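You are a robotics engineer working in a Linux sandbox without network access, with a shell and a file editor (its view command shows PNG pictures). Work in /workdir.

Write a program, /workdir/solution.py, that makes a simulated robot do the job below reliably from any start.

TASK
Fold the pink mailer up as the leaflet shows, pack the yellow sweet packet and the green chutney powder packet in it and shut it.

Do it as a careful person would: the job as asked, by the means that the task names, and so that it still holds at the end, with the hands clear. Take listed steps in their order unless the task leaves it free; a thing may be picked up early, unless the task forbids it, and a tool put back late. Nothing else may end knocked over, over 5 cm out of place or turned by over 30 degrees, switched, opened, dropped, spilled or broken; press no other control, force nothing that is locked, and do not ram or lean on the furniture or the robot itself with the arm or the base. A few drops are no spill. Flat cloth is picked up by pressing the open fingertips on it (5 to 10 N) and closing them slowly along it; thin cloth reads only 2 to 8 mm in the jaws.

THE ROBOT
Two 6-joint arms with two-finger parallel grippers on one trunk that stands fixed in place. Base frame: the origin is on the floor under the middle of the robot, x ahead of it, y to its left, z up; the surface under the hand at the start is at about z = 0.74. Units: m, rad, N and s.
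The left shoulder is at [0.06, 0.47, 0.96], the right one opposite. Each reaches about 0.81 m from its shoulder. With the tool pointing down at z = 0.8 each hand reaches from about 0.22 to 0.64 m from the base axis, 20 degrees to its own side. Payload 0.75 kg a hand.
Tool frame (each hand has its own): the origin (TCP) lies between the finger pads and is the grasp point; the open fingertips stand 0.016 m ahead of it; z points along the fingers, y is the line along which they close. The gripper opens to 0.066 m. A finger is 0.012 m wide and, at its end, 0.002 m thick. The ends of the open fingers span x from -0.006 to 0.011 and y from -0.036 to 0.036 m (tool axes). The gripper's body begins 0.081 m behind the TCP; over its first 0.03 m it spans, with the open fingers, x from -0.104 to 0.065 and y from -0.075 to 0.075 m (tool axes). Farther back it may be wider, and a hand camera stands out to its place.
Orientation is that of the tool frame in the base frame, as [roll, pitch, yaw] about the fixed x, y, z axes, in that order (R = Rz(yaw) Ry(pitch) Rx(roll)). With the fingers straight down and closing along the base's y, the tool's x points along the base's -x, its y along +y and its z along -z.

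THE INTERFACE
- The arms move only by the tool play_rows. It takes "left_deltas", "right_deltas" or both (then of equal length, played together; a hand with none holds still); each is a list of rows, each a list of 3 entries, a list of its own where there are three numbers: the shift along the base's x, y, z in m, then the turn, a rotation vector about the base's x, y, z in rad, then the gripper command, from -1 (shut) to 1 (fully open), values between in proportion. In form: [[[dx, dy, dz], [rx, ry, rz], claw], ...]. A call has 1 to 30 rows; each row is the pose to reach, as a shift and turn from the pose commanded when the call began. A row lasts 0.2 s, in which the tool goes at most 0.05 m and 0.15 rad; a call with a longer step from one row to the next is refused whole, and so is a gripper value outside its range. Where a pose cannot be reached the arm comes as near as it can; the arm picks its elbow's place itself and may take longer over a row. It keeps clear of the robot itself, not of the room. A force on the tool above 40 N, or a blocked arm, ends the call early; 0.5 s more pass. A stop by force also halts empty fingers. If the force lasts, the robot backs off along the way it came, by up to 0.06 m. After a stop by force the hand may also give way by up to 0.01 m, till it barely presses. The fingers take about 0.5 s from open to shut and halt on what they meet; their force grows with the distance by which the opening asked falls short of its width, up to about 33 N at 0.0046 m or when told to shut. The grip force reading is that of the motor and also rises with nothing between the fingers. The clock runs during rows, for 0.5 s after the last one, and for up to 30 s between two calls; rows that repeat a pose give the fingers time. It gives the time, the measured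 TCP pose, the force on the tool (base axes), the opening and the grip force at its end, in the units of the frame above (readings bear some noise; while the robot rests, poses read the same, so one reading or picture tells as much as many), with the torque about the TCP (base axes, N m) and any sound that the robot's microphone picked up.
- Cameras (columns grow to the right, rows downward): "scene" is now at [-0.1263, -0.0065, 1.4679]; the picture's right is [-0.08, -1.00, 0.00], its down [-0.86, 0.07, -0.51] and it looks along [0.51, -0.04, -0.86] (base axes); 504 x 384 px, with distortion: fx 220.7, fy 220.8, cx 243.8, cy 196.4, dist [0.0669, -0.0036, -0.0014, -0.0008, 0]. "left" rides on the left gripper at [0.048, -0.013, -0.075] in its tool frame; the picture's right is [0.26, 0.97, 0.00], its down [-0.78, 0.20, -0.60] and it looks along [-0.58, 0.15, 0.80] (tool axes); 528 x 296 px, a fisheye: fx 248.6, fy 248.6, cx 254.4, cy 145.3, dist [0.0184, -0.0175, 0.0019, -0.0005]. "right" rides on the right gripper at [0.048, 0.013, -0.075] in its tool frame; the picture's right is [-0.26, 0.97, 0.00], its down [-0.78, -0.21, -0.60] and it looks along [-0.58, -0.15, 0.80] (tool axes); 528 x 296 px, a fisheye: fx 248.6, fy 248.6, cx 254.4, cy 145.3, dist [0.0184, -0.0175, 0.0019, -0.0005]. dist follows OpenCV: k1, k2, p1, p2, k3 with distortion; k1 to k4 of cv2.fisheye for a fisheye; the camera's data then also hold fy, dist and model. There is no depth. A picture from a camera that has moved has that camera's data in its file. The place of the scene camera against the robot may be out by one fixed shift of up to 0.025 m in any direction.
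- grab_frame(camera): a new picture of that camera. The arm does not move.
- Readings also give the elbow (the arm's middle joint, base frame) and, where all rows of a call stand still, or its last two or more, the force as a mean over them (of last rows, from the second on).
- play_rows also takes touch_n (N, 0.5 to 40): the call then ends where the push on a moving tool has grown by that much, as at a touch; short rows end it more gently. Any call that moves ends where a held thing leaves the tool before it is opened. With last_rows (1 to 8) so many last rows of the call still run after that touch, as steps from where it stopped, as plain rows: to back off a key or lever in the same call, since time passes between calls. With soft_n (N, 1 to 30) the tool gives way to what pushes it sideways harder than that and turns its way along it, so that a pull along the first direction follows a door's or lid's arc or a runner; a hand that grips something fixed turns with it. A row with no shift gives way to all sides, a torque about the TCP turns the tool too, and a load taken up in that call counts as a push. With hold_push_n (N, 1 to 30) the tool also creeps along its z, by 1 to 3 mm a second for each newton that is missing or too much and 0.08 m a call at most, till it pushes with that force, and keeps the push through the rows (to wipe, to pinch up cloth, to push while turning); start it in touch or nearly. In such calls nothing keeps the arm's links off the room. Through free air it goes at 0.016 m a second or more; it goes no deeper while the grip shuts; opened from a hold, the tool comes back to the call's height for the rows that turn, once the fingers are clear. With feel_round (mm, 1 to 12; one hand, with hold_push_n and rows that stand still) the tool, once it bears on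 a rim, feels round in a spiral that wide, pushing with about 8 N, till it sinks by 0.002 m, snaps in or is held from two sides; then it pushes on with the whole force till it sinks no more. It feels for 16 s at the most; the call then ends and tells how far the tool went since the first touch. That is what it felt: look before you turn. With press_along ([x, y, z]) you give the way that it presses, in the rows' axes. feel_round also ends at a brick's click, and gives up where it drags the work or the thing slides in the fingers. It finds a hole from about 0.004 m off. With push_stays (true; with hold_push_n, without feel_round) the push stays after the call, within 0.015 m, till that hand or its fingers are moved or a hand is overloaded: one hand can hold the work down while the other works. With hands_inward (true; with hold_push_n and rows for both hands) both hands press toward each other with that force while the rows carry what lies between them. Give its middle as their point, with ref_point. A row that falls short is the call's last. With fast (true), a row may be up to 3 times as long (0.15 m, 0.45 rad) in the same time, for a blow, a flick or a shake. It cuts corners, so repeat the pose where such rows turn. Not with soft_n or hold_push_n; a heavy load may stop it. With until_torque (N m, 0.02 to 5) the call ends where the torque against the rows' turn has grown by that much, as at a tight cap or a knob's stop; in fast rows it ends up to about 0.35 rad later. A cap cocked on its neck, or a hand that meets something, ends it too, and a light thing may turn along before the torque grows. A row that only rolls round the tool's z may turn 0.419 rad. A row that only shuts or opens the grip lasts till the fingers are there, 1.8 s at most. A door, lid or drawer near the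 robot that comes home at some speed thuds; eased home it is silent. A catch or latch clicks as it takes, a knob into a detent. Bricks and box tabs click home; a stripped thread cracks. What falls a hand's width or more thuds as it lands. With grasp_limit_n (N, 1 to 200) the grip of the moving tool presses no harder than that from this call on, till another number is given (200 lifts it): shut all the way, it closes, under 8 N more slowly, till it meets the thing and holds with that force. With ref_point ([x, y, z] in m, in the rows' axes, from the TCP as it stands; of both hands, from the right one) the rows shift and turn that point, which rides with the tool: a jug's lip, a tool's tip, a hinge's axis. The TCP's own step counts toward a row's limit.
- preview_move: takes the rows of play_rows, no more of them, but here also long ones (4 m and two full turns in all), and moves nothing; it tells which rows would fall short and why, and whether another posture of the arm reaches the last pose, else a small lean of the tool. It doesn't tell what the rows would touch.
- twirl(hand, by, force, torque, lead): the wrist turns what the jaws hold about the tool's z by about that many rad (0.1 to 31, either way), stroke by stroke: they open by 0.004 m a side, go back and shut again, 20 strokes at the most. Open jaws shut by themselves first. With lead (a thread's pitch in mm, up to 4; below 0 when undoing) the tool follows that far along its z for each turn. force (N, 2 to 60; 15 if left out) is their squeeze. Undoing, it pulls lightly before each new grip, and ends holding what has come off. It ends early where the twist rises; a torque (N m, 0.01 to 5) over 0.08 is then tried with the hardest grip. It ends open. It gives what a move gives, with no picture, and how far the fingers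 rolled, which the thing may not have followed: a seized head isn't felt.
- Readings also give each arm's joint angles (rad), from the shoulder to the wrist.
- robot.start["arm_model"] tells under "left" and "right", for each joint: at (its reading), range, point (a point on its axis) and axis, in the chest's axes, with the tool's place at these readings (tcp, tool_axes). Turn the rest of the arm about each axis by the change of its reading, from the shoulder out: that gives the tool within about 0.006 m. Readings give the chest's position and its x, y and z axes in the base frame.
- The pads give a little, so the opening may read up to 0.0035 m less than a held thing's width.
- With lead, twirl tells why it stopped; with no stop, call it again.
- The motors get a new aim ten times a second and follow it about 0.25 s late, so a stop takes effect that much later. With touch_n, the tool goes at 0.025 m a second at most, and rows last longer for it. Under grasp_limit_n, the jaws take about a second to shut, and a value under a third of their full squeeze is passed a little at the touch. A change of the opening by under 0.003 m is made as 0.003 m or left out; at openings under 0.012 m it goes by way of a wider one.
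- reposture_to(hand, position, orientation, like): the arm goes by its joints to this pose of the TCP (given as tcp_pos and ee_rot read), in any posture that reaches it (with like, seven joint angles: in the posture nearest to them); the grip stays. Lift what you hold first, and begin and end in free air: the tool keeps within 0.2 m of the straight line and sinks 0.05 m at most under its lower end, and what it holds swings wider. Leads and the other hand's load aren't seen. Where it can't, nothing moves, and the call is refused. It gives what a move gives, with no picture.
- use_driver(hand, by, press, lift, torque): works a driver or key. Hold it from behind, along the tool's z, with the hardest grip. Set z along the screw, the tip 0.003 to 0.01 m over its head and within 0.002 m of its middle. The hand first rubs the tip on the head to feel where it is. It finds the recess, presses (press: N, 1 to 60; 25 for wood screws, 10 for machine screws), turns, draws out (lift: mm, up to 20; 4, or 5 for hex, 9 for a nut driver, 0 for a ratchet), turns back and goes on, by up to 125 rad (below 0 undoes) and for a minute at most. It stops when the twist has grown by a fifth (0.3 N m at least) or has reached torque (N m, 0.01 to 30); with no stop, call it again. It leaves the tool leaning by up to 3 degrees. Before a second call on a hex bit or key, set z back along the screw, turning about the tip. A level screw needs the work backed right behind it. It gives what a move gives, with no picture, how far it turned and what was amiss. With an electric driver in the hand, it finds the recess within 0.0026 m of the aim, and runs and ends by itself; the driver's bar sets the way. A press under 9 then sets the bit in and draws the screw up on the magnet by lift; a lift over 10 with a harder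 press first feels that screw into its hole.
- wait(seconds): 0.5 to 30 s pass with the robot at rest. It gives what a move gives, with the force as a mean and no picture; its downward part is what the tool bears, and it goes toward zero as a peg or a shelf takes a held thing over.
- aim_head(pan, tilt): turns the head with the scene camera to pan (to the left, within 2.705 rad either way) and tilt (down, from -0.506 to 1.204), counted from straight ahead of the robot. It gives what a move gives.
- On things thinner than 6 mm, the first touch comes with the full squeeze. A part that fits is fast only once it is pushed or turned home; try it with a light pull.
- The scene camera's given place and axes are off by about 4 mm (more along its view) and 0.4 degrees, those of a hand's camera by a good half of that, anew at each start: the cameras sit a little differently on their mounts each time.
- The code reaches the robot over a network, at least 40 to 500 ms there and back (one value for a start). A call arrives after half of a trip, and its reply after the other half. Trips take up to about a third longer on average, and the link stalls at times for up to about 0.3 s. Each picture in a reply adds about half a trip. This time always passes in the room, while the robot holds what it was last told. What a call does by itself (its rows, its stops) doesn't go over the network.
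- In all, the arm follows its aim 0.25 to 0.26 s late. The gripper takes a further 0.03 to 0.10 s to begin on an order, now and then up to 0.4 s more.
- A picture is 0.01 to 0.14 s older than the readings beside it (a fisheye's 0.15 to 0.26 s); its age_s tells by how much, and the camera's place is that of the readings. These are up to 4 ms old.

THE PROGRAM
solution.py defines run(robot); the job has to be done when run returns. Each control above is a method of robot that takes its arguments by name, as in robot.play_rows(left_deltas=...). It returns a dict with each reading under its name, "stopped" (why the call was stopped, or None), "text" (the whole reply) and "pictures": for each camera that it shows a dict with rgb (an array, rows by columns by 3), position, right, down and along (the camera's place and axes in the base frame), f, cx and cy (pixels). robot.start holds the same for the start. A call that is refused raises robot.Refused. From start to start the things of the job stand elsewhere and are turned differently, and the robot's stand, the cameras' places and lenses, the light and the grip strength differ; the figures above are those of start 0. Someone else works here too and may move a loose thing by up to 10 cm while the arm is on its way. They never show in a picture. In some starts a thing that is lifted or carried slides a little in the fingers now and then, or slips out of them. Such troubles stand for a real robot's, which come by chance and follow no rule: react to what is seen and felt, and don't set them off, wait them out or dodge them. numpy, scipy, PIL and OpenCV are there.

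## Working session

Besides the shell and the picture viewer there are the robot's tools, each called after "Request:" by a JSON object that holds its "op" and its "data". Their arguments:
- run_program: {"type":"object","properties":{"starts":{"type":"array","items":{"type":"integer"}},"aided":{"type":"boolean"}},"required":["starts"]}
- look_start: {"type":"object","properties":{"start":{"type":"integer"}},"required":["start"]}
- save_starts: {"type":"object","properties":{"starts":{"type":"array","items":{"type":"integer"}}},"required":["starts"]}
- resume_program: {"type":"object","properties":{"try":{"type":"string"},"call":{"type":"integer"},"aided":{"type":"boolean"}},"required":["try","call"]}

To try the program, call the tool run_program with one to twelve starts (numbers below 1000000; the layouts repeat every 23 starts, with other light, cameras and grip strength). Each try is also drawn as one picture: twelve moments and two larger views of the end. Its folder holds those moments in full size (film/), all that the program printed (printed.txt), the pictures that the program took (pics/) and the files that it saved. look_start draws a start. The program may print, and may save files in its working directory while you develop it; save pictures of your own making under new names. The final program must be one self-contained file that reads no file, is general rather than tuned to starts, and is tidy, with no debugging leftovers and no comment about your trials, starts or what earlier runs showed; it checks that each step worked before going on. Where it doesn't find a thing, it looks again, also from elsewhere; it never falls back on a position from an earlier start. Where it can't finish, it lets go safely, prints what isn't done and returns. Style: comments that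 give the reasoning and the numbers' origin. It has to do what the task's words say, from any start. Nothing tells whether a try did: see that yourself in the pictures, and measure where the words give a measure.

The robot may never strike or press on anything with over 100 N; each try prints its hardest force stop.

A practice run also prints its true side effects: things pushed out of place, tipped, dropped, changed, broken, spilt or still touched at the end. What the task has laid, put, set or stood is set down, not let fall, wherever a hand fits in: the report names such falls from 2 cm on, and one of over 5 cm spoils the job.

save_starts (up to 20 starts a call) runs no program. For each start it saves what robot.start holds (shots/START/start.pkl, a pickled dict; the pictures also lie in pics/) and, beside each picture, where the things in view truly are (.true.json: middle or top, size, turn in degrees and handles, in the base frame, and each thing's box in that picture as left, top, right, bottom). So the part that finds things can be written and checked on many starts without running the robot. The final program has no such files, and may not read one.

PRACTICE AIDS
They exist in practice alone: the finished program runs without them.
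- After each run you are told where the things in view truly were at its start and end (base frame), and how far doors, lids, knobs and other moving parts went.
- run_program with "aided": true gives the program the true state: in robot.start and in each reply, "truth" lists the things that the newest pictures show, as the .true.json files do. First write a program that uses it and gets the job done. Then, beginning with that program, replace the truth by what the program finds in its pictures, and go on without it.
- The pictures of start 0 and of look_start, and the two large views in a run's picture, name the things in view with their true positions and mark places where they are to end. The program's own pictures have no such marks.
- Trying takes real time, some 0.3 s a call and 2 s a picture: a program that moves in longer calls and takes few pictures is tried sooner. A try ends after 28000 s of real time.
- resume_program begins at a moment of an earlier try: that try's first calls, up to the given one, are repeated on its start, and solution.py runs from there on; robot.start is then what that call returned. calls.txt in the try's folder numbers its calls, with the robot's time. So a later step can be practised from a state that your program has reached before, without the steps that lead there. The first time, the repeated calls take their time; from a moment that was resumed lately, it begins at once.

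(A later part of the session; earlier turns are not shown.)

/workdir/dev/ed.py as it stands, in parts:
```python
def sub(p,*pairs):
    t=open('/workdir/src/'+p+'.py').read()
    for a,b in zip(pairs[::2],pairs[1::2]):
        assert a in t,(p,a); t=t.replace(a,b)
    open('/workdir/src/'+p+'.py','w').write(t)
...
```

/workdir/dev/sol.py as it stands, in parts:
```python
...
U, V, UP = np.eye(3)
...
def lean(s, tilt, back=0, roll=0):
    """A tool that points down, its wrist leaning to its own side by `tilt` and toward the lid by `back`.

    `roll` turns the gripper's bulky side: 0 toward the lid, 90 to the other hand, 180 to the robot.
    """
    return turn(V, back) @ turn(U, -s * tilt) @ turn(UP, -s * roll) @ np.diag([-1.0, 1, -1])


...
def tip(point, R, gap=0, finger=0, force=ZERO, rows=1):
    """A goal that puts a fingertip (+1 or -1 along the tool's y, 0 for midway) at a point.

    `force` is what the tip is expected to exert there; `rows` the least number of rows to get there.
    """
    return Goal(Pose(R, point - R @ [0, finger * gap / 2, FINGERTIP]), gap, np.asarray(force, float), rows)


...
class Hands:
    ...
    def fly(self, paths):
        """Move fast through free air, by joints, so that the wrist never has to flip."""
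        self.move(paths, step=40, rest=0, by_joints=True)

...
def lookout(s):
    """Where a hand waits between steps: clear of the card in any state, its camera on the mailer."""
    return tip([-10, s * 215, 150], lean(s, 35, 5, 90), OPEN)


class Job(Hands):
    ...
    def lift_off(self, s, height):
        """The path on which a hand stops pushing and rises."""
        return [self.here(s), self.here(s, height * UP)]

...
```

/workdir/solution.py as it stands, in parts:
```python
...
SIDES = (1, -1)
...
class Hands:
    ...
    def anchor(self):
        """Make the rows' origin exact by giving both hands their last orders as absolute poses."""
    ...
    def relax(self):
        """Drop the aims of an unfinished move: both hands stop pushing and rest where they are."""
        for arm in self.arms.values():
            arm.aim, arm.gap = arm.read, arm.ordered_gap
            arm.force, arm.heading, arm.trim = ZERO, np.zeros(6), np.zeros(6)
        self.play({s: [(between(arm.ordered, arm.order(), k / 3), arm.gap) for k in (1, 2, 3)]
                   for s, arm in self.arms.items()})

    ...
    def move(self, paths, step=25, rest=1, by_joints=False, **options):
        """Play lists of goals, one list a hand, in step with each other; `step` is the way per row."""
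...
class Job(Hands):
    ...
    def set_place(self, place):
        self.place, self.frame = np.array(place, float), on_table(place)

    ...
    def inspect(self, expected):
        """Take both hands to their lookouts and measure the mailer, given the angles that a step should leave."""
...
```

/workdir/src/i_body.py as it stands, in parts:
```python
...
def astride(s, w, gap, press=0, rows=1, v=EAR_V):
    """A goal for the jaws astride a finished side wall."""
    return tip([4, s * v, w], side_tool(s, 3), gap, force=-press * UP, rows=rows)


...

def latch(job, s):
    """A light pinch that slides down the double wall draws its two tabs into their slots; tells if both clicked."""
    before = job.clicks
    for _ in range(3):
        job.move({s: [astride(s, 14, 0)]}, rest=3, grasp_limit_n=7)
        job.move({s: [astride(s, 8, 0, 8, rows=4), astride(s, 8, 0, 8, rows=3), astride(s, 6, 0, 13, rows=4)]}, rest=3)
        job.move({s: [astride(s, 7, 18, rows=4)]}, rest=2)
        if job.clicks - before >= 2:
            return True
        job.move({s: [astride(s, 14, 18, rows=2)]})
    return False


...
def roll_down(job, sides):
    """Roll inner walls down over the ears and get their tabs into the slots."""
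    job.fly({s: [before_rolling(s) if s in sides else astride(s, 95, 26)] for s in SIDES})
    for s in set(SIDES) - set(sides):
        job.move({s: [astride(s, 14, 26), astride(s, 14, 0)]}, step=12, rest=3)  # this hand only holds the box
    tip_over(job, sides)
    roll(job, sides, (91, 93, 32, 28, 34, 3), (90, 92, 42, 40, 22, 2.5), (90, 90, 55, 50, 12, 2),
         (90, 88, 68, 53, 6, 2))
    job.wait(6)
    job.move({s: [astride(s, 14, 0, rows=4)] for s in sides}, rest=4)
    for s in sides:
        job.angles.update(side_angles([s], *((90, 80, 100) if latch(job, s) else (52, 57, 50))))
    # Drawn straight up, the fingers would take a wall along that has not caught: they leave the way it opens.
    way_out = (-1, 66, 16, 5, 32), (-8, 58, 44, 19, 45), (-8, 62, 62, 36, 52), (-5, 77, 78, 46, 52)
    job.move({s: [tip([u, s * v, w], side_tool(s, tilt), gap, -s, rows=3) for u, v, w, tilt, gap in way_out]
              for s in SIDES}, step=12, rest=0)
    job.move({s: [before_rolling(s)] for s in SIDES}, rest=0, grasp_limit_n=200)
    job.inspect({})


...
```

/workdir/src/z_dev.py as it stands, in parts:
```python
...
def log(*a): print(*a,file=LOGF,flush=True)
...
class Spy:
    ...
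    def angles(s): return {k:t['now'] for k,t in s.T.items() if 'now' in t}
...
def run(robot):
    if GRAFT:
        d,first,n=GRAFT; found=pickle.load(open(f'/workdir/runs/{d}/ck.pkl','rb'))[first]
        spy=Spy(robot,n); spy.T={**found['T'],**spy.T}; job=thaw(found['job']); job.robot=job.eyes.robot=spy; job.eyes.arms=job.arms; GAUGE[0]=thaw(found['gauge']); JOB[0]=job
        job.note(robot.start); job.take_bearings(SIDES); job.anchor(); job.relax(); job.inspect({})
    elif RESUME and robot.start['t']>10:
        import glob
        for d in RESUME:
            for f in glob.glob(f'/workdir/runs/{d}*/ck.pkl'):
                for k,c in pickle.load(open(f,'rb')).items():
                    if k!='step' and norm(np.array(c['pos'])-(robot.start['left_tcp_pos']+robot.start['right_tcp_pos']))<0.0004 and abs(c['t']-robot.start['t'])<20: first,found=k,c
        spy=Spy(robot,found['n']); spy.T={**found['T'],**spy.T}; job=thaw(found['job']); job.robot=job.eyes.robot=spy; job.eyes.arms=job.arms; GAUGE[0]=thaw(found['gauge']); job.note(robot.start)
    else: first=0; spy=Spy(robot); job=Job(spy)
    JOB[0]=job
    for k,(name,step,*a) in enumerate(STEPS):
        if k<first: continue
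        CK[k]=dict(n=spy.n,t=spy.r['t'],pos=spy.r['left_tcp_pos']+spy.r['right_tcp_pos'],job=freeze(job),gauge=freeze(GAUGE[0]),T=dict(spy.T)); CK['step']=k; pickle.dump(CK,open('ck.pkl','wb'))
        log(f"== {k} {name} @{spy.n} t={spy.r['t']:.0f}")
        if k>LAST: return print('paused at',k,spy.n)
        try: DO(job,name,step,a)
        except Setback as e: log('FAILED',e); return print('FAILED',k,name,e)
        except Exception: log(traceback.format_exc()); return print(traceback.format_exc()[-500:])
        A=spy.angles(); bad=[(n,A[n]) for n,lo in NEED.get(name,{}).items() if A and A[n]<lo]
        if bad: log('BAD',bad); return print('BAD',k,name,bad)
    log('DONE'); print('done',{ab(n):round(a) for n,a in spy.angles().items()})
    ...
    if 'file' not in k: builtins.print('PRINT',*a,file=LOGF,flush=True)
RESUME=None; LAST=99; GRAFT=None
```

```bash
cd /workdir; python3 - <<'E'
import sys; sys.path.insert(0,'dev')
from ed import *
sub('src/z_dev.py',"job.anchor(); job.relax(); job.inspect({})","job.anchor(); GRAFT_INIT(job)")
sub('src/z_dev.py',"RESUME=None; LAST=99; GRAFT=None","RESUME=None; LAST=99; GRAFT=None\ndef GRAFT_INIT(job): job.relax(); job.inspect({})")
sub('src/i_body.py','''def latch(job, s):
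''','''def squeeze_flat(job, sides):
    """Tabs that bear hard on the bottom stick short of their slots, but each new squeeze takes them farther."""
    for _ in range(5):
        job.move({s: [astride(s, 14, 0, rows=4)] for s in sides}, rest=4)
        sides = [s for s in sides if job.arms[s].width > 10.5]  # a flat double wall reads 9 mm
        if not sides:
            return
        job.move({s: [astride(s, 14, job.arms[s].width + 7, rows=3)] for s in sides}, rest=2)


def latch(job, s):
''')
sub('src/i_body.py','''    job.move({s: [astride(s, 14, 0, rows=4)] for s in sides}, rest=4)
    for s in sides:
        job.angles''','''    squeeze_flat(job, sides)
    for s in sides:
        job.angles''')
E
cat dev/ed.py; cat > src/zz.py <<'E'
LAST=12
GRAFT=('081_start104',12,332)
def GRAFT_INIT(job):
    for a in job.arms.values(): a.ordered_gap=0
    job.relax(); job.set_place(np.array([386.2,1.3,1.0])); job.angles['back wall']=88
def test(job):
    squeeze_flat(job,SIDES)
    for s in SIDES: log('LATCH',latch(job,s))
STEPS=list(STEPS); STEPS[12]=('test',test)
E
./mk2 z_dev zz; git -C /workdir status 2>/dev/null | head -2; grep -n 'def squeeze_flat' -A10 solution.py
```

```text
def sub(p,*pairs):
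    t=open('/workdir/src/'+p+'.py').read()
    for a,b in zip(pairs[::2],pairs[1::2]):
        assert a in t,(p,a); t=t.replace(a,b)
    open('/workdir/src/'+p+'.py','w').write(t)
def between(p,a,b,new):
    t=open('/workdir/src/'+p+'.py').read(); i=t.index(a); j=t.index(b,i+1) if b else len(t)
    open('/workdir/src/'+p+'.py','w').write(t[:i]+new+t[j:])Traceback (most recent call last):
  File "<stdin>", line 3, in <module>
  File "/workdir/dev/ed.py", line 2, in sub
    t=open('/workdir/src/'+p+'.py').read()
      ~~~~^^^^^^^^^^^^^^^^^^^^^^^^^
FileNotFoundError: [Errno 2] No such file or directory: '/workdir/src/src/z_dev.py.py'
```

```bash
cd /workdir; python3 - <<'E'
import sys; sys.path.insert(0,'dev')
from ed import *
sub('z_dev',"job.anchor(); job.relax(); job.inspect({})","job.anchor(); GRAFT_INIT(job)")
sub('z_dev',"RESUME=None; LAST=99; GRAFT=None","RESUME=None; LAST=99; GRAFT=None\ndef GRAFT_INIT(job): job.relax(); job.inspect({})")
sub('i_body','''def latch(job, s):
''','''def squeeze_flat(job, sides):
    """Tabs that bear hard on the bottom stick short of their slots, but each new squeeze takes them farther."""
    for _ in range(5):
        job.move({s: [astride(s, 14, 0, rows=4)] for s in sides}, rest=4)
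        sides = [s for s in sides if job.arms[s].width > 10.5]  # a flat double wall reads 9 mm
        if not sides:
            return
        job.move({s: [astride(s, 14, job.arms[s].width + 7, rows=3)] for s in sides}, rest=2)


def latch(job, s):
''')
sub('i_body','''    job.move({s: [astride(s, 14, 0, rows=4)] for s in sides}, rest=4)
    for s in sides:
        job.angles''','''    squeeze_flat(job, sides)
    for s in sides:
        job.angles''')
E
./mk2 z_dev zz; grep -n 'def squeeze_flat' -A10 solution.py; cat src/f_job.py
```

```text
1628:def squeeze_flat(job, sides):
1629-    """Tabs that bear hard on the bottom stick short of their slots, but each new squeeze takes them farther."""
1630-    for _ in range(5):
1631-        job.move({s: [astride(s, 14, 0, rows=4)] for s in sides}, rest=4)
1632-        sides = [s for s in sides if job.arms[s].width > 10.5]  # a flat double wall reads 9 mm
1633-        if not sides:
1634-            return
1635-        job.move({s: [astride(s, 14, job.arms[s].width + 7, rows=3)] for s in sides}, rest=2)
1636-
1637-
1638-def latch(job, s):
# ------------------------------------------------------------------------------------ shared moves

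# The mailer is folded with its middle this far ahead: nearer, the hands would meet the robot's
# platform at the front wall; farther, they would not get behind the back wall.
WORK_X = 390
HOLD = 20  # N: the holding fingertip's push; with less the blank spins round it


def polar(outward, radius, angle):
    """A vector that is raised from a level direction by an angle."""
    return radius * (cos(angle) * outward + sin(angle) * UP)


def touch(face, u, v, R, push=0, off=0):
    """A goal for the shut fingertips (12 by 4 mm) against the outside of a folded panel, or `off` it."""
    inward = face.R[:, 2]
    return tip(face([u, v, -off - abs(inward @ R) @ [6, 2, 0]]), R, force=push * inward)


def lookout(s):
    """Where a hand waits between steps: clear of the card in any state, its camera on the mailer."""
    return tip([-10, s * 215, 150], lean(s, 35, 5, 90), OPEN)


class Job(Hands):
    """The hands, together with what is known of the table, the mailer and the packets."""

    def __init__(self, robot):
        super().__init__(robot)
        self.place = None  # of the mailer
        self.angles = {}  # of the creases that have left the table
        self.packets, self.seen_at, self.parking = {}, {}, {}  # by the hand that looks after each packet
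        self.carrying = set()  # the hands that have shut on their packets
        self.work_y = self.leaflet_x = None
        self.boxed = False  # whether all four walls are finished

    def set_place(self, place):
        self.place, self.frame = np.array(place, float), on_table(place)

    def refine(self, views):
        """Fit the mailer's place and creases to some views."""
        names = list(self.angles)

        def model(x):
            return card_faces(x[:3], dict(zip(names, x[3:])))

        guess = np.r_[self.place, list(self.angles.values())]
        x, _ = fit(views, model, guess, [15, 15, 5] + [8] * len(names), (25, 18, 12, 8, 5, 3, 3))
        self.set_place(x[:3])
        self.angles = dict(zip(names, x[3:]))

    def recheck_creases(self, views):
        """Try each crease at all angles, in case it is not even near the one expected."""
        def cost(change):
            faces = card_faces(self.place, self.angles | change)
            return sum(view.misfit(faces)[0] for view in views)

        for _ in range(4):
            # The smallest panel, an ear, accounts for 350 px or more; noise for 50 at most.
            enough = cost({}) - 150
            changes = [{name: angle} for name in CREASES for angle in range(-30 if "ear" in name else 0, 91, 15)]
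            best = min(changes, key=cost) if enough > 0 else {}
            if cost(best) > enough:
                return
            self.angles.update(best)
            self.refine(views)

    def trace_ear(self, view, s, end):
        """Measure an ear by its upper edge: in front of other card, its outline does not show."""
        name, wall = sided(s, f"{end} ear"), self.angle(f"{end} wall")
        edge = RIMS[name][(abs(RIMS[name][:, :2]) > [102, 95]).all(axis=1)]

        def clarity(angles):
            return sample(view.cut_edges, view.project(self.frame(panel(name, *angles)(edge))), 1).mean()

        best = max(product((wall - 2, wall, wall + 2), range(-36, 121, 2)), key=clarity)
        if clarity(best) > 0.04:  # an edge gives 0.05 or more, shadows and creases 0.03 at most
            self.angles[name] = best[1]

    def look(self, *sides):
        """Measure the mailer with the head's camera and those of some hands; both only look when they are idle."""
        views, idle = [self.eyes.view(s) for s in (*sides, 0)], len(sides) == 2
        head, expected_place, expected_angles = views[-1], self.place, self.angles

        def explain(place):
            self.place, self.angles = place, expected_angles
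            self.refine(views)
            if idle:
                self.recheck_creases(views)
            faces = card_faces(self.place, self.angles)
            return sum(np.subtract(*view.misfit(faces)) for view in views)

        cost, place = explain(expected_place), self.place
        if head.share_astray(card_faces(place, self.angles)) > 0.05:
            # Either a panel is not as expected, or somebody has moved the whole mailer.
            moved = explain(head.search_card(expected_angles)) < cost and norm(self.place - place) > 8
            if not (moved and idle):
                explain(expected_place)  # a busy hand may hide too much to trust the search
                require(not moved, "the mailer has been moved")
        return views

    def inspect(self, expected):
        """Take both hands to their lookouts and measure the mailer, given the angles that a step should leave."""
        self.angles.update(expected)
        self.fly({s: [lookout(s)] for s in SIDES})
        if self.adrift:
            self.anchor()
        self.wait(0.5)  # the fisheyes' pictures lag
        views = self.look(*SIDES)
        for s, view in zip(SIDES, views):
            require(view.share_astray(card_faces(self.place, self.angles)) < 0.06, "the mailer's shape is unclear")
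            for end in ("front", "back"):
                if self.angle(f"{end} wall") > 60 and self.angle("outer wall", s) < 15:
                    self.trace_ear(view, s, end)
        for view, (s, packet) in product(views, self.packets.items()):
            place, shown = view.find_packet(packet)
            if shown > 0.85 and norm((place - self.seen_at[s])[:2]) > 30:  # more than these distant views err
                self.seen_at[s] = place

    def angle(self, name, s=0):
        return self.angles.get(sided(s, name) if s else name, 0)

    def step_aside(self):
        """Take the arms out of the head's view of the table."""
        goals = {s: tip([300, s * 400, 250], lean(s, 0, 0, 60), OPEN) for s in SIDES}
        self.fly({s: [goal._replace(pose=self.frame.inverse() @ goal.pose)] for s, goal in goals.items()})

    def locate(self, packet, first_view):
        """A packet's place, from the first view that shows most of it, or else from the best one."""
        def views():
            yield first_view
            self.step_aside()
            self.wait(0.5)
            yield from (self.eyes.view(s) for s in (0, *SIDES))
            self.fly({s: [lookout(s)] for s in SIDES})
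            self.wait(0.5)
            yield from (self.eyes.view(s) for s in (0, *SIDES))

        best = None, 0
        for view in views():
            best = max(best, view.find_packet(packet), key=lambda sighting: sighting[1])
            if best[1] > 0.7:
                break
        require(best[1], f"the {packet.colour} packet is nowhere to be seen")
        return best[0]

    def find_again(self):
        """After a setback anything may lie elsewhere."""
        self.step_aside()
        view = self.eyes.view()
        if view.share_astray(card_faces(self.place, {})[:1]) > 0.1:  # the bottom alone: the creases are in doubt
            self.set_place(view.search_card(self.angles))
        for s, packet in self.packets.items():
            self.seen_at[s] = self.locate(packet, view)
        self.inspect({})

    def withdraw(self):
        """Let go and take both hands back to their lookouts, wherever a step has left them."""
        for s, arm in self.arms.items():
            if norm(self.here(s).pose.p - lookout(s).pose.p) > 30:
                gap = min(OPEN, arm.width + 8)
                back = -70 * self.here(s).pose.R[:, 2]
                up = max(0, 130 - (self.fingertip(s) + back)[2]) * UP
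                self.move({s: [self.here(s, shift, gap=gap)._replace(rows=3) for shift in (ZERO, back, back + up)]},
                          step=15, grasp_limit_n=200)
                self.fly({s: [lookout(s)]})

    def hold(self, s, u, v, R, push=HOLD):
        """Pin the card to the table with the shut fingertips, and see how far that has shifted it."""
        self.move({s: [tip([u, v, 14], R)]}, rest=0)
        self.move({s: [tip([u, v, 2], R), tip([u, v, 2], R, force=-push * UP)]}, step=5)
        self.look()

    def lift_off(self, s, height):
        """The path on which a hand stops pushing and rises."""
        return [self.here(s), self.here(s, height * UP)]

    def scoop(self, s, u, crease, length, top, push):
        """Bend up a flat panel that points to side s, so that a finger fits under it afterwards.

        A fingertip is too blunt to get under flat card. It pushes on the cut edge, toward the crease,
        and lifts it by friction. The other hand holds the blank and pushes the opposite way.
        """
        R, outward, hinge = lean(s, 15), s * V, np.array([u, s * crease, 0])
        edge = hinge + length * outward
        self.move({s: [tip(edge + 5 * outward + 14 * UP, R, OPEN, s)]}, rest=0)
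        for depth in (3, 6):
            self.move({s: [tip(edge + 5 * outward - depth * UP, R, OPEN, s)]}, step=4)
            landed = self.fingertip(s, s) - edge
            if landed[2] > 1 - depth:
                break
        # The arm sticks while its tip is on the table, so the jaw's own motor brings the tip to the edge.
        gap = min(OPEN, OPEN - 2 * (landed @ outward + 1.5) / cos(15))
        self.move({s: [tip(edge - 1.5 * outward + (landed[2] - 1.5) * UP, R, gap, s, -push * outward, rows=4)],
                   -s: [self.here(-s, force=push * outward - HOLD * UP)]}, rest=2)
        angles = np.linspace(5, top, int(top / 7) + 1)
        self.move({s: [tip(hinge + polar(outward, length - 1.5, a), R, gap, s,
                           polar(outward, -push, a) + polar(outward, 2, a + 90), rows=2) for a in angles],
                   -s: [self.here(-s, force=push * cos(a) * outward - HOLD * UP) for a in angles]}, step=4, rest=4)
        self.move({s: [tip(hinge + polar(outward, length + 3, top - 8), R, gap, s, rows=3)],
                   -s: [self.here(-s, force=-HOLD * UP)]})
```

Request:
{"op": "resume_program", "data": {"try": "081_start104", "call": 332, "aided": true}}

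```text
start 104: the program ran to its end; ended at 871 s after 12 calls; force stops 0; side effects: none; picture: runs/082_start104/film.png
truly, at the start (base frame, m): pink mailer middle [0.305, 0.051, 0.741], turned -93.0 degrees; yellow sweet packet middle [0.401, 0.285, 0.751], turned -81.0 degrees; pink mailer inside top [0.309, 0.051, 0.743], turned -93.0 degrees; green chutney powder packet middle [0.438, -0.18, 0.749], turned 158.0 degrees; pink mailer left back ear middle [0.397, 0.159, 0.741], turned to 0.0 degrees (shut 90.0, open 0.0); pink mailer left inner wall middle [0.314, 0.242, 0.741], turned to 0.0 degrees (shut 90.0, open 0.0); pink mailer left lid wing middle [0.484, 0.145, 0.741], turned to 0.0 degrees (shut 90.0, open 0.0); pink mailer left wall top middle [0.312, 0.208, 0.741], turned to 0.0 degrees (shut 90.0, open 0.0); pink mailer right wall top middle [0.297, -0.106, 0.741], turned to 0.0 degrees (shut 90.0, open 0.0); pink mailer right inner wall middle [0.296, -0.14, 0.741], turned to 0.0 degrees (shut 90.0, open 0.0); pink mailer right outer wall middle [0.299, -0.071, 0.741], turned to -0.0 degrees (shut 90.0, open 0.0); pink mailer left outer wall middle [0.311, 0.173, 0.741], turned to -0.0 degrees (shut 90.0, open 0.0); pink mailer right back ear middle [0.386, -0.065, 0.741], turned to 0.0 degrees (shut 90.0, open 0.0); pink mailer right front ear middle [0.213, -0.057, 0.741], turned to -0.0 degrees (shut 90.0, open 0.0); pink mailer right lid wing middle [0.475, -0.06, 0.741], turned to 0.0 degrees (shut 90.0, open 0.0); pink mailer back wall middle [0.393, 0.047, 0.741], turned to -0.0 degrees (shut 90.0, open 0.0)
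truly, at the end (base frame, m): pink mailer middle [0.396, 0.003, 0.741], turned -89.0 degrees; yellow sweet packet middle [0.593, 0.312, 0.751], turned -180.0 degrees; pink mailer inside top [0.4, 0.003, 0.743], turned -89.0 degrees; green chutney powder packet middle [0.595, -0.23, 0.749], turned -180.0 degrees; pink mailer left outer wall middle [0.395, 0.094, 0.773], turned to 89.6 degrees (shut 90.0, open 0.0); pink mailer right outer wall middle [0.397, -0.088, 0.773], turned to 89.6 degrees (shut 90.0, open 0.0); pink mailer left inner wall middle [0.395, 0.087, 0.775], turned to 98.7 degrees (shut 90.0, open 0.0); pink mailer right inner wall middle [0.397, -0.081, 0.775], turned to 98.8 degrees (shut 90.0, open 0.0); pink mailer left front ear middle [0.363, 0.09, 0.772], turned to 89.5 degrees (shut 90.0, open 0.0); pink mailer right front ear middle [0.365, -0.085, 0.772], turned to 89.5 degrees (shut 90.0, open 0.0); pink mailer left back ear middle [0.427, 0.091, 0.772], turned to 89.5 degrees (shut 90.0, open 0.0); pink mailer right back ear middle [0.429, -0.084, 0.772], turned to 89.5 degrees (shut 90.0, open 0.0); pink mailer left wall top middle [0.395, 0.091, 0.805], turned to 80.5 degrees (shut 90.0, open 0.0); pink mailer right wall top middle [0.397, -0.085, 0.805], turned to 80.5 degrees (shut 90.0, open 0.0); pink mailer front wall middle [0.339, 0.002, 0.773], turned to 89.0 degrees (shut 90.0, open 0.0); pink mailer back wall middle [0.453, 0.004, 0.773], turned to 89.0 degrees (shut 90.0, open 0.0)
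truly, parts that move: pink mailer left back ear turns from 90 (shut) to 0 (open) degrees: 0 at the start, -52.1 to 152.9 on the way, 89.5 at the end; pink mailer left inner wall turns from 90 (shut) to 0 (open) degrees: 0 at the start, 0 to 108.6 on the way, 98.7 at the end; pink mailer left lid wing turns from 90 (shut) to 0 (open) degrees: 0 at the start, 0 to 33.8 on the way, 10.3 at the end; pink mailer left wall top turns from 90 (shut) to 0 (open) degrees: 0 at the start, 0 to 98.3 on the way, 80.5 at the end; pink mailer right wall top turns from 90 (shut) to 0 (open) degrees: 0 at the start, 0 to 99.2 on the way, 80.5 at the end; pink mailer right inner wall turns from 90 (shut) to 0 (open) degrees: 0 at the start, 0 to 108.9 on the way, 98.8 at the end; pink mailer right outer wall turns from 90 (shut) to 0 (open) degrees: -0 at the start, -0.1 to 91.1 on the way, 89.6 at the end; pink mailer left outer wall turns from 90 (shut) to 0 (open) degrees: -0 at the start, -0.1 to 90.6 on the way, 89.6 at the end
paused at 13 344
```

```bash
cd /workdir; cut -c1-260 runs/082_start104/log.txt; for d in runs/074_start* runs/078_start* runs/07[0-3]_start*; do grep -h -E 'roll_down:(8|9|10) ' $d/log.txt 2>/dev/null | cut -c1-100 | sed "s|^|$(basename $d) |"; done | head -70
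```

```text
335 relax:5 L(5,84,17) e(0,0,0) F1 g9 R(4,-85,19) e(0,0,0) F4 g17 lbe=90 liw=108 lw=10 lwt=72 rwt=78 riw=92 row=89 low=90 rbe=89 rfe=89 bw=87 lfe=90 fw=87 M=(391,0,2) Y=(588,312,-180,11,0) G=(592,-230,-180,9,0)
== 12 test @335 t=846
336 squeeze_flat:3 L(5,84,17) e(1,-3,3) F8 g9 R(6,-85,19) e(2,3,5) F13 g15 rwt=73 riw=99 M=(391,1,2)
337 squeeze_flat:7 R(5,-84,19) e(1,3,5) F1 g21 liw=106 lwt=74 riw=100 M=(392,0,2) tilt=2
338 squeeze_flat:3 R(5,-86,18) e(1,1,4) F1 g9 liw=105 lwt=75 rwt=71 riw=109 row=90 rbe=90 rfe=90 M=(392,1,1)
339 latch:4 L(6,85,17) e(2,-2,3) F5 g9 
  >> heard: click, click
340 latch:5 L(5,86,5) e(1,-1,-1) F12 g9 liw=100 lwt=80 M=(391,2,1)
341 latch:6 L(6,86,9) e(2,-1,2) F3 g18 liw=99 rwt=74 riw=107
LATCH True
342 latch:4 R(4,-85,18) e(0,2,4) F1 g9 
  >> heard: click, click
343 latch:5 R(4,-87,5) e(0,0,-1) F13 g9 rwt=80 riw=100 bw=89 fw=89 M=(391,1,1)
344 latch:6 R(5,-88,8) e(1,0,1) F3 g18 riw=99 M=(392,2,1)
LATCH True
== 13 pack the left packet @344 t=871
PRINT paused at 13 344
078_start44 377 roll_down:9 L(5,86,18) e(1,-2,4) F8 g9 R(6,-87,17) e(2,1,3) F6 g9 rwt=75 liw=108 lwt=72 riw=106 
078_start46 363 roll_down:9 L(6,86,17) e(2,-1,3) F8 g9 R(7,-86,18) e(3,2,4) F6 g9 riw=108 rwt=72 lwt=71 liw=109 
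078_start49 313 roll_down:9 L(5,86,17) e(1,-1,3) F8 g9 R(5,-86,18) e(1,1,4) F4 g9 lwt=73 low=90 liw=107 lfe=90 l
078_start51 341 roll_down:9 L(7,85,17) e(3,-2,3) F4 g9 R(5,-87,16) e(1,1,2) F5 g9 rwt=73 riw=107 lwt=74 liw=106 
078_start53 339 roll_down:9 L(6,86,17) e(2,-2,3) F5 g9 R(5,-86,17) e(1,1,3) F5 g9 lwt=75 liw=105 rbe=90 rwt=74 r
078_start58 347 roll_down:9 L(5,86,17) e(1,-1,3) F3 g8 R(5,-87,16) e(1,1,2) F8 g9 rwt=74 riw=106 lwt=74 liw=106 
078_start62 343 roll_down:9 L(6,86,16) e(2,-1,2) F3 g8 R(8,-86,18) e(4,1,4) F8 g9 lwt=74 liw=106 low=90 rwt=73 l
078_start72 315 roll_down:9 L(5,86,16) e(1,-2,2) F6 g9 R(7,-87,16) e(3,1,2) F4 g8 rwt=75 riw=105 row=90 rbe=90 b
078_start9 348 roll_down:9 L(7,86,17) e(3,-1,3) F3 g9 R(6,-86,18) e(2,1,4) F8 g9 liw=107 lwt=73 rwt=72 riw=108 
071_start44 334 roll_down:9 L(22,76,63) e(22,-1,48) F2 g43 R(23,-84,60) e(23,-7,45) F3 g40 rwt=73 liw=19 lwt=70 
071_start44 354 roll_down:9 L(21,80,62) e(21,3,47) F1 g40 R(20,-82,60) e(20,-4,45) F2 g41 rwt=73 liw=21 lwt=70 r
071_start44 374 roll_down:9 L(25,83,63) e(25,6,48) F3 g40 R(23,-81,60) e(23,-3,45) F2 g41 row=90 rwt=72 liw=18 l
071_start44 394 roll_down:9 L(29,91,63) e(29,14,48) F3 g41 R(20,-76,60) e(20,1,45) F3 g41 rwt=74 liw=17 lwt=74 l
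071_start44 414 roll_down:9 L(36,99,66) e(36,22,51) F2 g41 R(21,-70,63) e(21,7,48) F3 g42 row=90 rwt=74 liw=15 l
071_start45 310 roll_down:9 L(2,80,17) e(2,3,2) F3 g33 R(3,-81,17) e(3,-4,2) F4 g32 riw=60 rfe=90 lfe=90 low=89 
071_start46 332 roll_down:9 L(2,81,16) e(2,4,1) F4 g32 R(4,-79,16) e(4,-2,1) F3 g32 riw=60 rbe=90 rfe=90 low=89 
071_start48 332 roll_down:9 L(2,81,16) e(2,3,1) F5 g32 R(4,-79,17) e(4,-2,2) F4 g32 riw=60 low=89 lwt=98 liw=63
071_start51 325 roll_down:9 L(4,80,15) e(4,3,0) F5 g33 R(2,-81,16) e(2,-3,1) F4 g32 riw=60 rfe=91 low=89 lwt=98 
071_start52 322 roll_down:9 L(2,80,16) e(2,3,1) F3 g32 R(3,-80,16) e(3,-3,1) F4 g32 liw=63 lwt=98 low=89 lfe=90 
071_start53 332 roll_down:9 L(3,81,16) e(3,4,1) F4 g32 R(3,-79,16) e(3,-2,1) F3 g33 low=89 lwt=98 liw=63 rwt=99 
071_start55 311 roll_down:9 L(2,81,15) e(2,4,-0) F3 g32 R(3,-79,18) e(3,-2,3) F6 g32 lwt=98 liw=63 low=89 lfe=90
071_start56 319 roll_down:9 L(3,80,14) e(3,3,-1) F3 g32 R(4,-80,17) e(4,-3,2) F4 g32 rfe=91 fw=91 riw=60 lfe=90 
071_start62 343 roll_down:9 L(3,81,15) e(3,4,-0) F3 g32 R(3,-79,17) e(3,-2,2) F5 g32 lwt=98 liw=63 rfe=90 low=89
072_start44 330 roll_down:9 L(-1,163,36) e(-1,1,-2) F2 g49 R(-2,-163,36) e(-2,-1,-1) F3 g49 
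072_start44 331 roll_down:10 L(-1,100,53) e(-1,-1,-2) F6 g50 R(0,-99,53) e(0,2,-1) F5 g49 row=89 rwt=46 lwt=46 l
072_start44 351 roll_down:9 L(-1,164,36) e(-1,1,-1) F4 g49 R(1,-162,36) e(1,1,-1) F3 g48 
072_start44 352 roll_down:10 L(0,102,53) e(0,1,-1) F6 g49 R(-1,-100,54) e(-1,1,-1) F5 g48 row=86 rwt=53 lwt=67 l
072_start44 372 roll_down:9 L(-1,162,35) e(-1,0,-2) F4 g49 R(0,-162,36) e(0,1,-2) F3 g49 
072_start44 373 roll_down:10 L(-1,102,53) e(-1,0,-2) F5 g50 R(0,-101,53) e(0,1,-1) F4 g49 row=85 rwt=54 lwt=70 l
072_start44 393 roll_down:9 L(-1,163,37) e(-1,0,-0) F4 g49 R(1,-162,37) e(1,1,0) F2 g48 
072_start44 394 roll_down:10 L(-1,102,52) e(-1,0,-2) F5 g49 R(-1,-101,53) e(-1,1,-1) F4 g48 row=84 rwt=61 lwt=73
072_start44 414 roll_down:9 L(-2,162,36) e(-2,-1,-1) F3 g48 R(-1,-163,36) e(-1,0,-1) F4 g47 
072_start44 415 roll_down:10 L(-2,101,53) e(-2,0,-2) F4 g48 R(-1,-100,54) e(-1,1,-1) F5 g48 row=84 rwt=61 lwt=72
```

```bash
cd /workdir; grep -n -B3 -A14 'press_home:5 L' runs/081_start108/log.txt | cut -c1-260; echo; awk '/^== 3 /,/^== 4 /' runs/081_start109/log.txt | cut -c1-260; grep -n 'SIDE_V\b.*=\|CARD =' src/*.py | head
```

```text
259-319 roll_down:16 L(1,241,104) e(1,1,-0) F3 g48 R(0,-240,102) e(0,1,-2) F3 g48 
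260-320 inspect:3 L(-11,216,150) e(-1,1,-0) F2 g65 R(-10,-215,150) e(0,0,0) F2 g65 
261-324 LOOK (396.6,-0.3,2.2) err(0.9,-0.0,-0.3) bw89 l0 f1 lw12 rw2 lbe102/90 rbe98/90 fw89 rfe98/90 lfe94/90 row89 rwt76/81 riw100 low88 lwt82 liw100 mis 1/14936 8/15413 421/4370 1.6s 
262:325 press_home:5 L(-3,82,102) e(-3,-3,2) F4 g0 
263-326 press_home:6 L(-2,81,75) e(-2,-3,3) F1 g0 
264-327 press_home:7 L(-4,84,65) e(-4,0,-1) F16 g0 liw=89 lwt=91
265-328 press_home:8 L(-5,85,102) e(-5,1,1) F2 g0 liw=88 M=(396,2,3)
266-329 press_home:9 L(-7,218,150) e(3,3,0) F4 g66 
267-330 press_home:5 R(-3,-86,99) e(-3,-1,-1) F4 g0 
268-331 press_home:6 R(0,-85,73) e(0,-1,1) F1 g0 
269-332 press_home:7 R(-1,-85,66) e(-1,-1,0) F18 g0 rwt=82 riw=97 M=(395,3,3)
270-333 press_home:8 R(-1,-84,100) e(-1,1,-1) F2 g0 rwt=83 riw=96
271-334 press_home:9 R(-10,-217,149) e(0,-2,-1) F4 g66 
272-335 inspect:3 L(-8,217,151) e(2,2,1) F4 g66 R(-10,-216,149) e(0,-1,-1) F3 g66 
273-339 LOOK (396.3,1.8,2.7) err(1.7,-1.0,-0.4) bw90 l-0 f1 lw11 rw2 lbe102/90 rbe98/90 fw89 rfe98/90 lfe94/90 row89 rwt77/83 riw90/96 low87 lwt83/91 liw90 mis 1/14500 10/14928 439/4348 1.7s 
274-== 13 pack the left packet @339 t=720
275-340 pick:3 L(615,263,76) e(0,3,1) F6 g66 
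276-343 pick:11 L(592,260,28) e(1,1,-2) F2 g66 

== 3 lift the lid @87 t=126
88 lift_lid:7 L(181,109,79) e(1,1,0) F3 g66 R(170,-45,70) e(0,0,-0) F4 g0 M=(338,2,-2) Y=(592,338,-180,11,0) G=(593,-224,-180,9,0)
89 hold:2 R(169,-46,12) e(-1,-1,-2) F3 g0 
90 hold:3 R(171,-44,2) e(1,1,-0) F21 g0 
91 LOOK (338.1,2.4,-2.2) err(-0.1,0.1,-0.6)  mis 0/4445 0.1s 
92 scoop:8 L(179,108,23) e(-1,2,1) F2 g66 R(171,-44,2) e(1,1,-0) F20 g0 
93 scoop:10 L(177,109,9) e(-3,3,3) F15 g66 R(171,-44,2) e(1,1,-0) F19 g0 
94 scoop:16 L(181,108,8) e(1,0,3) F6 g48 R(171,-44,2) e(0,1,-0) F19 g0 
95 scoop:19 L(164,72,39) e(-16,-28,4) F2 g47 R(170,-44,2) e(0,1,-0) F19 g0 lw=1
96 scoop:22 L(181,107,32) e(1,-1,2) F7 g47 R(170,-44,2) e(0,1,-0) F18 g0 
97 lift_lid:11 L(178,129,36) e(0,0,-1) F2 g66 R(-16,-20,31) e(-1,0,1) F6 g0 M=(332,-1,-3)
98 hold:2 R(-17,-21,21) e(-2,-1,7) F2 g0 
99 hold:3 R(-17,-23,3) e(-2,-3,1) F24 g0 M=(333,-1,-3)
100 LOOK (332.7,-0.4,-3.1) err(-0.4,0.4,-0.3)  mis 0/4008 0.1s 
101 lift_lid:17 L(143,52,79) e(-6,-7,3) F4 g66 R(-11,-20,3) e(-2,-3,1) F25 g0 lw=0
102 lift_lid:19 L(33,61,91) e(0,1,-0) F4 g66 R(-11,-20,3) e(-2,-3,1) F25 g0 
103 wait 7 
104 lift_lid:21 L(141,159,99) e(2,0,-1) F2 g66 R(-11,-20,3) e(-2,-3,1) F24 g0 
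105 lift_lid:22 R(-9,-16,51) e(0,1,-1) F2 g0 M=(334,-1,-3)
106 inspect:3 L(-9,215,149) e(1,0,-1) F3 g66 R(-7,-214,149) e(3,1,-1) F3 g66 
110 LOOK (333.8,0.2,-3.9) err(-0.4,1.0,-0.5) bw-1 l1 f-1 lw0 rw0 lbe-0 rbe-0 mis 21/27072 24/26667 0/4625 1.6s 
PRINT Trying to lift the lid: the lid has not stayed up.
111 relax:5 L(-13,214,149) e(0,0,0) F1 g66 R(-6,-216,149) e(0,0,-0) F2 g66 
112 step_aside:3 L(-61,397,251) e(0,1,1) F2 g66 R(-7,-400,249) e(0,1,-1) F2 g66 
114 inspect:3 L(-9,219,152) e(1,4,2) F1 g66 R(-9,-215,148) e(1,0,-2) F2 g66 
118 LOOK (333.6,-0.1,-3.9) err(-0.5,0.7,-0.5) bw-1 l1 f-1 lw0 rw1 lbe0 rbe0 mis 19/26624 24/27003 0/4624 0.3s 
119 lift_lid:7 L(179,108,78) e(-1,0,-1) F6 g66 R(170,-44,72) e(0,1,2) F4 g0 
120 hold:2 R(169,-44,14) e(-1,1,-0) F2 g0 
121 hold:3 R(170,-44,2) e(0,1,-0) F17 g0 
122 LOOK (333.3,-0.3,-3.9) err(-0.8,0.5,-0.5) bw-2 l3/0 f-3 lw1 rw1 lbe-0 rbe-0 mis 0/4432 0.1s 
123 scoop:8 L(182,106,24) e(2,0,2) F2 g66 R(170,-44,2) e(0,1,-0) F16 g0 
124 scoop:10 L(181,107,9) e(1,1,4) F7 g66 R(170,-44,2) e(0,1,-0) F16 g0 M=(333,-1,-3)
125 scoop:16 L(181,106,7) e(1,0,2) F6 g52 R(170,-44,2) e(-1,1,-0) F20 g0 M=(333,-1,-4)
126 scoop:19 L(180,98,36) e(0,0,0) F10 g52 R(170,-44,2) e(-1,1,-0) F19 g0 lw=32 M=(333,-1,-3)
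127 scoop:22 L(179,105,31) e(-1,0,-0) F6 g51 R(170,-44,2) e(-1,1,-0) F19 g0 lw=12
128 lift_lid:11 L(177,129,37) e(-1,0,0) F1 g66 R(-19,-17,31) e(-4,3,1) F3 g0 M=(327,-5,-4)
129 hold:2 R(-18,-16,24) e(-3,4,10) F2 g0 
130 hold:3 R(-20,-20,3) e(-5,0,1) F23 g0 M=(327,-4,-4)
131 LOOK (327.2,-3.6,-5.0) err(0.0,0.1,-0.5) bw-2 l4/0 f-4/0 lw10 rw1 lbe1 rbe1 mis 0/3968 0.1s 
132 lift_lid:17 L(148,58,74) e(-1,-2,-2) F4 g66 R(-13,-16,3) e(-5,0,1) F26 g0 bw=22 l=6 lw=14
133 lift_lid:19 L(41,65,95) e(8,5,3) F5 g66 R(-13,-16,3) e(-5,0,1) F26 g0 bw=79
134 wait 7 
135 lift_lid:21 L(138,161,98) e(-2,2,-2) F2 g66 R(-13,-16,3) e(-5,0,1) F24 g0 bw=40 l=1
136 lift_lid:22 R(-12,-13,50) e(-3,3,-2) F3 g0 
137 inspect:3 L(-9,218,150) e(1,3,-0) F3 g66 R(-10,-214,149) e(0,1,-1) F3 g66 
141 LOOK (327.3,-3.5,-5.0) err(0.2,0.3,-0.5) bw40 l1 f0 lw13 rw-0 lbe0 rbe-0 mis 24/26001 43/26973 205/5485 1.7s 
== 4 move the blank into reach @141 t=235
src/c_net.py:4:CARD = 2.6
src/c_net.py:7:SIDE_V, TOP_V, INNER_V, EDGE_V = 90.8, 153.8, 160.6, 220.3  # a side's three creases and its free edge
```

```bash
cd /workdir; cat > src/zz.py <<'E'
LAST=12
GRAFT=('081_start108',12,324)
def GRAFT_INIT(job):
    job.relax(); job.set_place(np.array([396.6,-0.3,2.2])); job.angles['back wall']=88
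def press(job,s,v,tilt):
    def on_top(w, press=0):
        return tip([0, s * v, w], lean(s, tilt, -22, 90), force=-press * UP)
    job.fly({s: [on_top(100)]})
    job.move({s: [on_top(72)]}, step=12)
    job.move({s: [on_top(66), on_top(66, 17)]}, step=5, rest=5)
    job.move({s: job.lift_off(s, 35)}, rest=0)
def test(job):
    for s in SIDES:
        for v in VS[s]:
            log('V',v); press(job,s,v,TILT)
        job.fly({s: [lookout(s)]})
STEPS=list(STEPS); STEPS[12]=('test',test)
TILT=-7; VS={1:(92,90,88,86,80,78),-1:(90,88,86,84,80,78,76)}
E
./mk2 z_dev zz
```

```text
(no output)
```

Request:
{"op": "resume_program", "data": {"try": "081_start108", "call": 324, "aided": true}}

```text
start 108: the program ran to its end; ended at 799 s after 57 calls; force stops 0; side effects: none; picture: runs/083_start108/film.png
truly, at the start (base frame, m): pink mailer middle [0.362, -0.042, 0.741], turned -84.0 degrees; yellow sweet packet middle [0.5, 0.2, 0.751], turned -108.0 degrees; pink mailer inside top [0.366, -0.041, 0.743], turned -84.0 degrees; green chutney powder packet middle [0.564, -0.233, 0.749], turned 87.0 degrees; pink mailer right outer wall middle [0.376, -0.163, 0.741], turned to -0.0 degrees (shut 90.0, open 0.0); pink mailer right wall top middle [0.38, -0.198, 0.741], turned to 0.0 degrees (shut 90.0, open 0.0); pink mailer right inner wall middle [0.384, -0.232, 0.741], turned to 0.0 degrees (shut 90.0, open 0.0); pink mailer right back ear middle [0.461, -0.144, 0.741], turned to 0.0 degrees (shut 90.0, open 0.0); pink mailer right front ear middle [0.289, -0.163, 0.741], turned to -0.0 degrees (shut 90.0, open 0.0); pink mailer left inner wall middle [0.341, 0.149, 0.741], turned to 0.0 degrees (shut 90.0, open 0.0); pink mailer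 left wall top middle [0.345, 0.115, 0.741], turned to 0.0 degrees (shut 90.0, open 0.0); pink mailer left outer wall middle [0.349, 0.08, 0.741], turned to -0.0 degrees (shut 90.0, open 0.0); pink mailer back wall middle [0.45, -0.032, 0.741], turned to -0.0 degrees (shut 90.0, open 0.0); pink mailer front wall middle [0.275, -0.051, 0.741], turned to 0.0 degrees (shut 90.0, open 0.0); pink mailer left front ear middle [0.264, 0.06, 0.741], turned to -0.0 degrees (shut 90.0, open 0.0); pink mailer right lid wing middle [0.548, -0.124, 0.741], turned to 0.0 degrees (shut 90.0, open 0.0)
truly, at the end (base frame, m): pink mailer middle [0.397, 0.009, 0.741], turned -88.0 degrees; yellow sweet packet middle [0.592, 0.259, 0.751], turned 0.0 degrees; pink mailer inside top [0.401, 0.009, 0.743], turned -88.0 degrees; green chutney powder packet middle [0.56, -0.202, 0.749], turned 86.0 degrees; pink mailer left lid wing middle [0.446, 0.113, 0.86], turned to 11.1 degrees (shut 90.0, open 0.0); pink mailer right lid wing middle [0.458, -0.091, 0.86], turned to 1.4 degrees (shut 90.0, open 0.0); pink mailer left wall top middle [0.393, 0.097, 0.804], turned to 93.7 degrees (shut 90.0, open 0.0); pink mailer right wall top middle [0.4, -0.079, 0.805], turned to 87.5 degrees (shut 90.0, open 0.0); pink mailer left outer wall middle [0.393, 0.1, 0.773], turned to 89.6 degrees (shut 90.0, open 0.0); pink mailer left inner wall middle [0.393, 0.093, 0.773], turned to 85.6 degrees (shut 90.0, open 0.0); pink mailer left front ear middle [0.361, 0.095, 0.772], turned to 89.5 degrees (shut 90.0, open 0.0); pink mailer left back ear middle [0.425, 0.098, 0.772], turned to 89.5 degrees (shut 90.0, open 0.0); pink mailer right outer wall middle [0.4, -0.082, 0.773], turned to 89.6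 degrees (shut 90.0, open 0.0); pink mailer right front ear middle [0.368, -0.08, 0.772], turned to 89.5 degrees (shut 90.0, open 0.0); pink mailer right inner wall middle [0.4, -0.075, 0.774], turned to 91.8 degrees (shut 90.0, open 0.0); pink mailer right back ear middle [0.432, -0.077, 0.772], turned to 89.5 degrees (shut 90.0, open 0.0)
truly, parts that move: pink mailer right outer wall turns from 90 (shut) to 0 (open) degrees: -0 at the start, -3.8 to 90.6 on the way, 89.6 at the end; pink mailer right wall top turns from 90 (shut) to 0 (open) degrees: 0 at the start, 0 to 99.4 on the way, 87.5 at the end; pink mailer right inner wall turns from 90 (shut) to 0 (open) degrees: 0 at the start, 0 to 107.7 on the way, 91.8 at the end; pink mailer right back ear turns from 90 (shut) to 0 (open) degrees: 0 at the start, -54.3 to 148.4 on the way, 89.5 at the end; pink mailer right front ear turns from 90 (shut) to 0 (open) degrees: -0 at the start, -52 to 155.5 on the way, 89.5 at the end; pink mailer left inner wall turns from 90 (shut) to 0 (open) degrees: 0 at the start, 0 to 106.4 on the way, 85.6 at the end; pink mailer left wall top turns from 90 (shut) to 0 (open) degrees: 0 at the start, 0 to 98.4 on the way, 93.7 at the end; pink mailer left outer wall turns from 90 (shut) to 0 (open) degrees: -0 at the start, -0 to 90.4 on the way, 89.6 at the end
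paused at 13 381
```

```bash
cd /workdir; cut -c1-200 runs/083_start108/log.txt | grep -v 'press:[34] '
```

```text
  >> taken
327 relax:5 L(-12,216,150) e(0,0,0) F1 g65 R(-10,-215,151) e(0,0,-0) F1 g65 row=90 rwt=81 riw=99 rbe=90 rfe=90 liw=98 lwt=81 low=90 bw=75 fw=89 lfe=90 rw=1 lbe=90 lw=11 M=(396,0,3) Y=(589,262,0,11,0) 
== 12 test @327 t=697
V 92
330 press:5 L(0,90,65) e(0,-2,-1) F18 g0 
331 press:6 L(-1,91,102) e(-1,-1,1) F2 g0 
V 90
334 press:5 L(-1,90,65) e(-1,0,-1) F19 g0 
335 press:6 L(-2,90,100) e(-2,0,-1) F3 g0 
V 88
338 press:5 L(-1,87,65) e(-1,-1,-1) F17 g0 liw=89 lwt=91
339 press:6 L(-2,86,103) e(-2,-2,2) F2 g0 M=(395,3,3)
V 86
342 press:5 L(-1,85,64) e(-1,-1,-2) F17 g0 liw=86 lwt=94
343 press:6 L(-2,84,101) e(-2,-2,0) F2 g0 
V 80
346 press:5 L(0,81,64) e(0,1,-2) F17 g0 lwt=95 tilt=1
347 press:6 L(-1,80,102) e(-1,0,1) F2 g0 M=(394,5,4)
V 78
350 press:5 L(-1,79,63) e(-1,1,-3) F18 g0 
351 press:6 L(-1,76,100) e(-1,-2,-1) F2 g0 
352 test:4 L(-7,216,150) e(3,1,0) F3 g66 
V 90
355 press:5 R(-8,-98,50) e(-8,-8,-16) F7 g0 
356 press:6 R(-1,-89,102) e(-1,1,1) F1 g0 lwt=94 M=(394,6,4)
V 88
359 press:5 R(-8,-99,48) e(-8,-11,-18) F6 g0 riw=98
360 press:6 R(-1,-88,101) e(-1,0,-0) F2 g0 M=(395,8,4)
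V 86
363 press:5 R(-6,-95,49) e(-6,-9,-17) F6 g0 
364 press:6 R(1,-85,102) e(1,1,1) F2 g0 M=(395,10,3)
V 84
367 press:5 R(-8,-93,48) e(-8,-9,-18) F5 g0 bw=90
368 press:6 R(-1,-83,101) e(-1,1,-0) F2 g0 M=(396,12,3)
V 80
371 press:5 R(-1,-81,64) e(-1,-1,-2) F18 g0 
372 press:6 R(-2,-80,100) e(-2,0,-1) F1 g0 M=(396,11,3)
V 78
375 press:5 R(0,-79,66) e(0,-1,-0) F18 g0 M=(396,12,3)
376 press:6 R(-1,-78,103) e(-1,0,2) F1 g0 
V 76
379 press:5 R(-1,-76,66) e(-1,0,-0) F19 g0 rwt=88 riw=92
380 press:6 R(-1,-75,100) e(-1,1,-1) F2 g0 M=(396,11,3)
381 test:4 R(-8,-216,150) e(2,-1,-0) F4 g66 
== 13 pack the left packet @381 t=799
PRINT paused at 13 381
```

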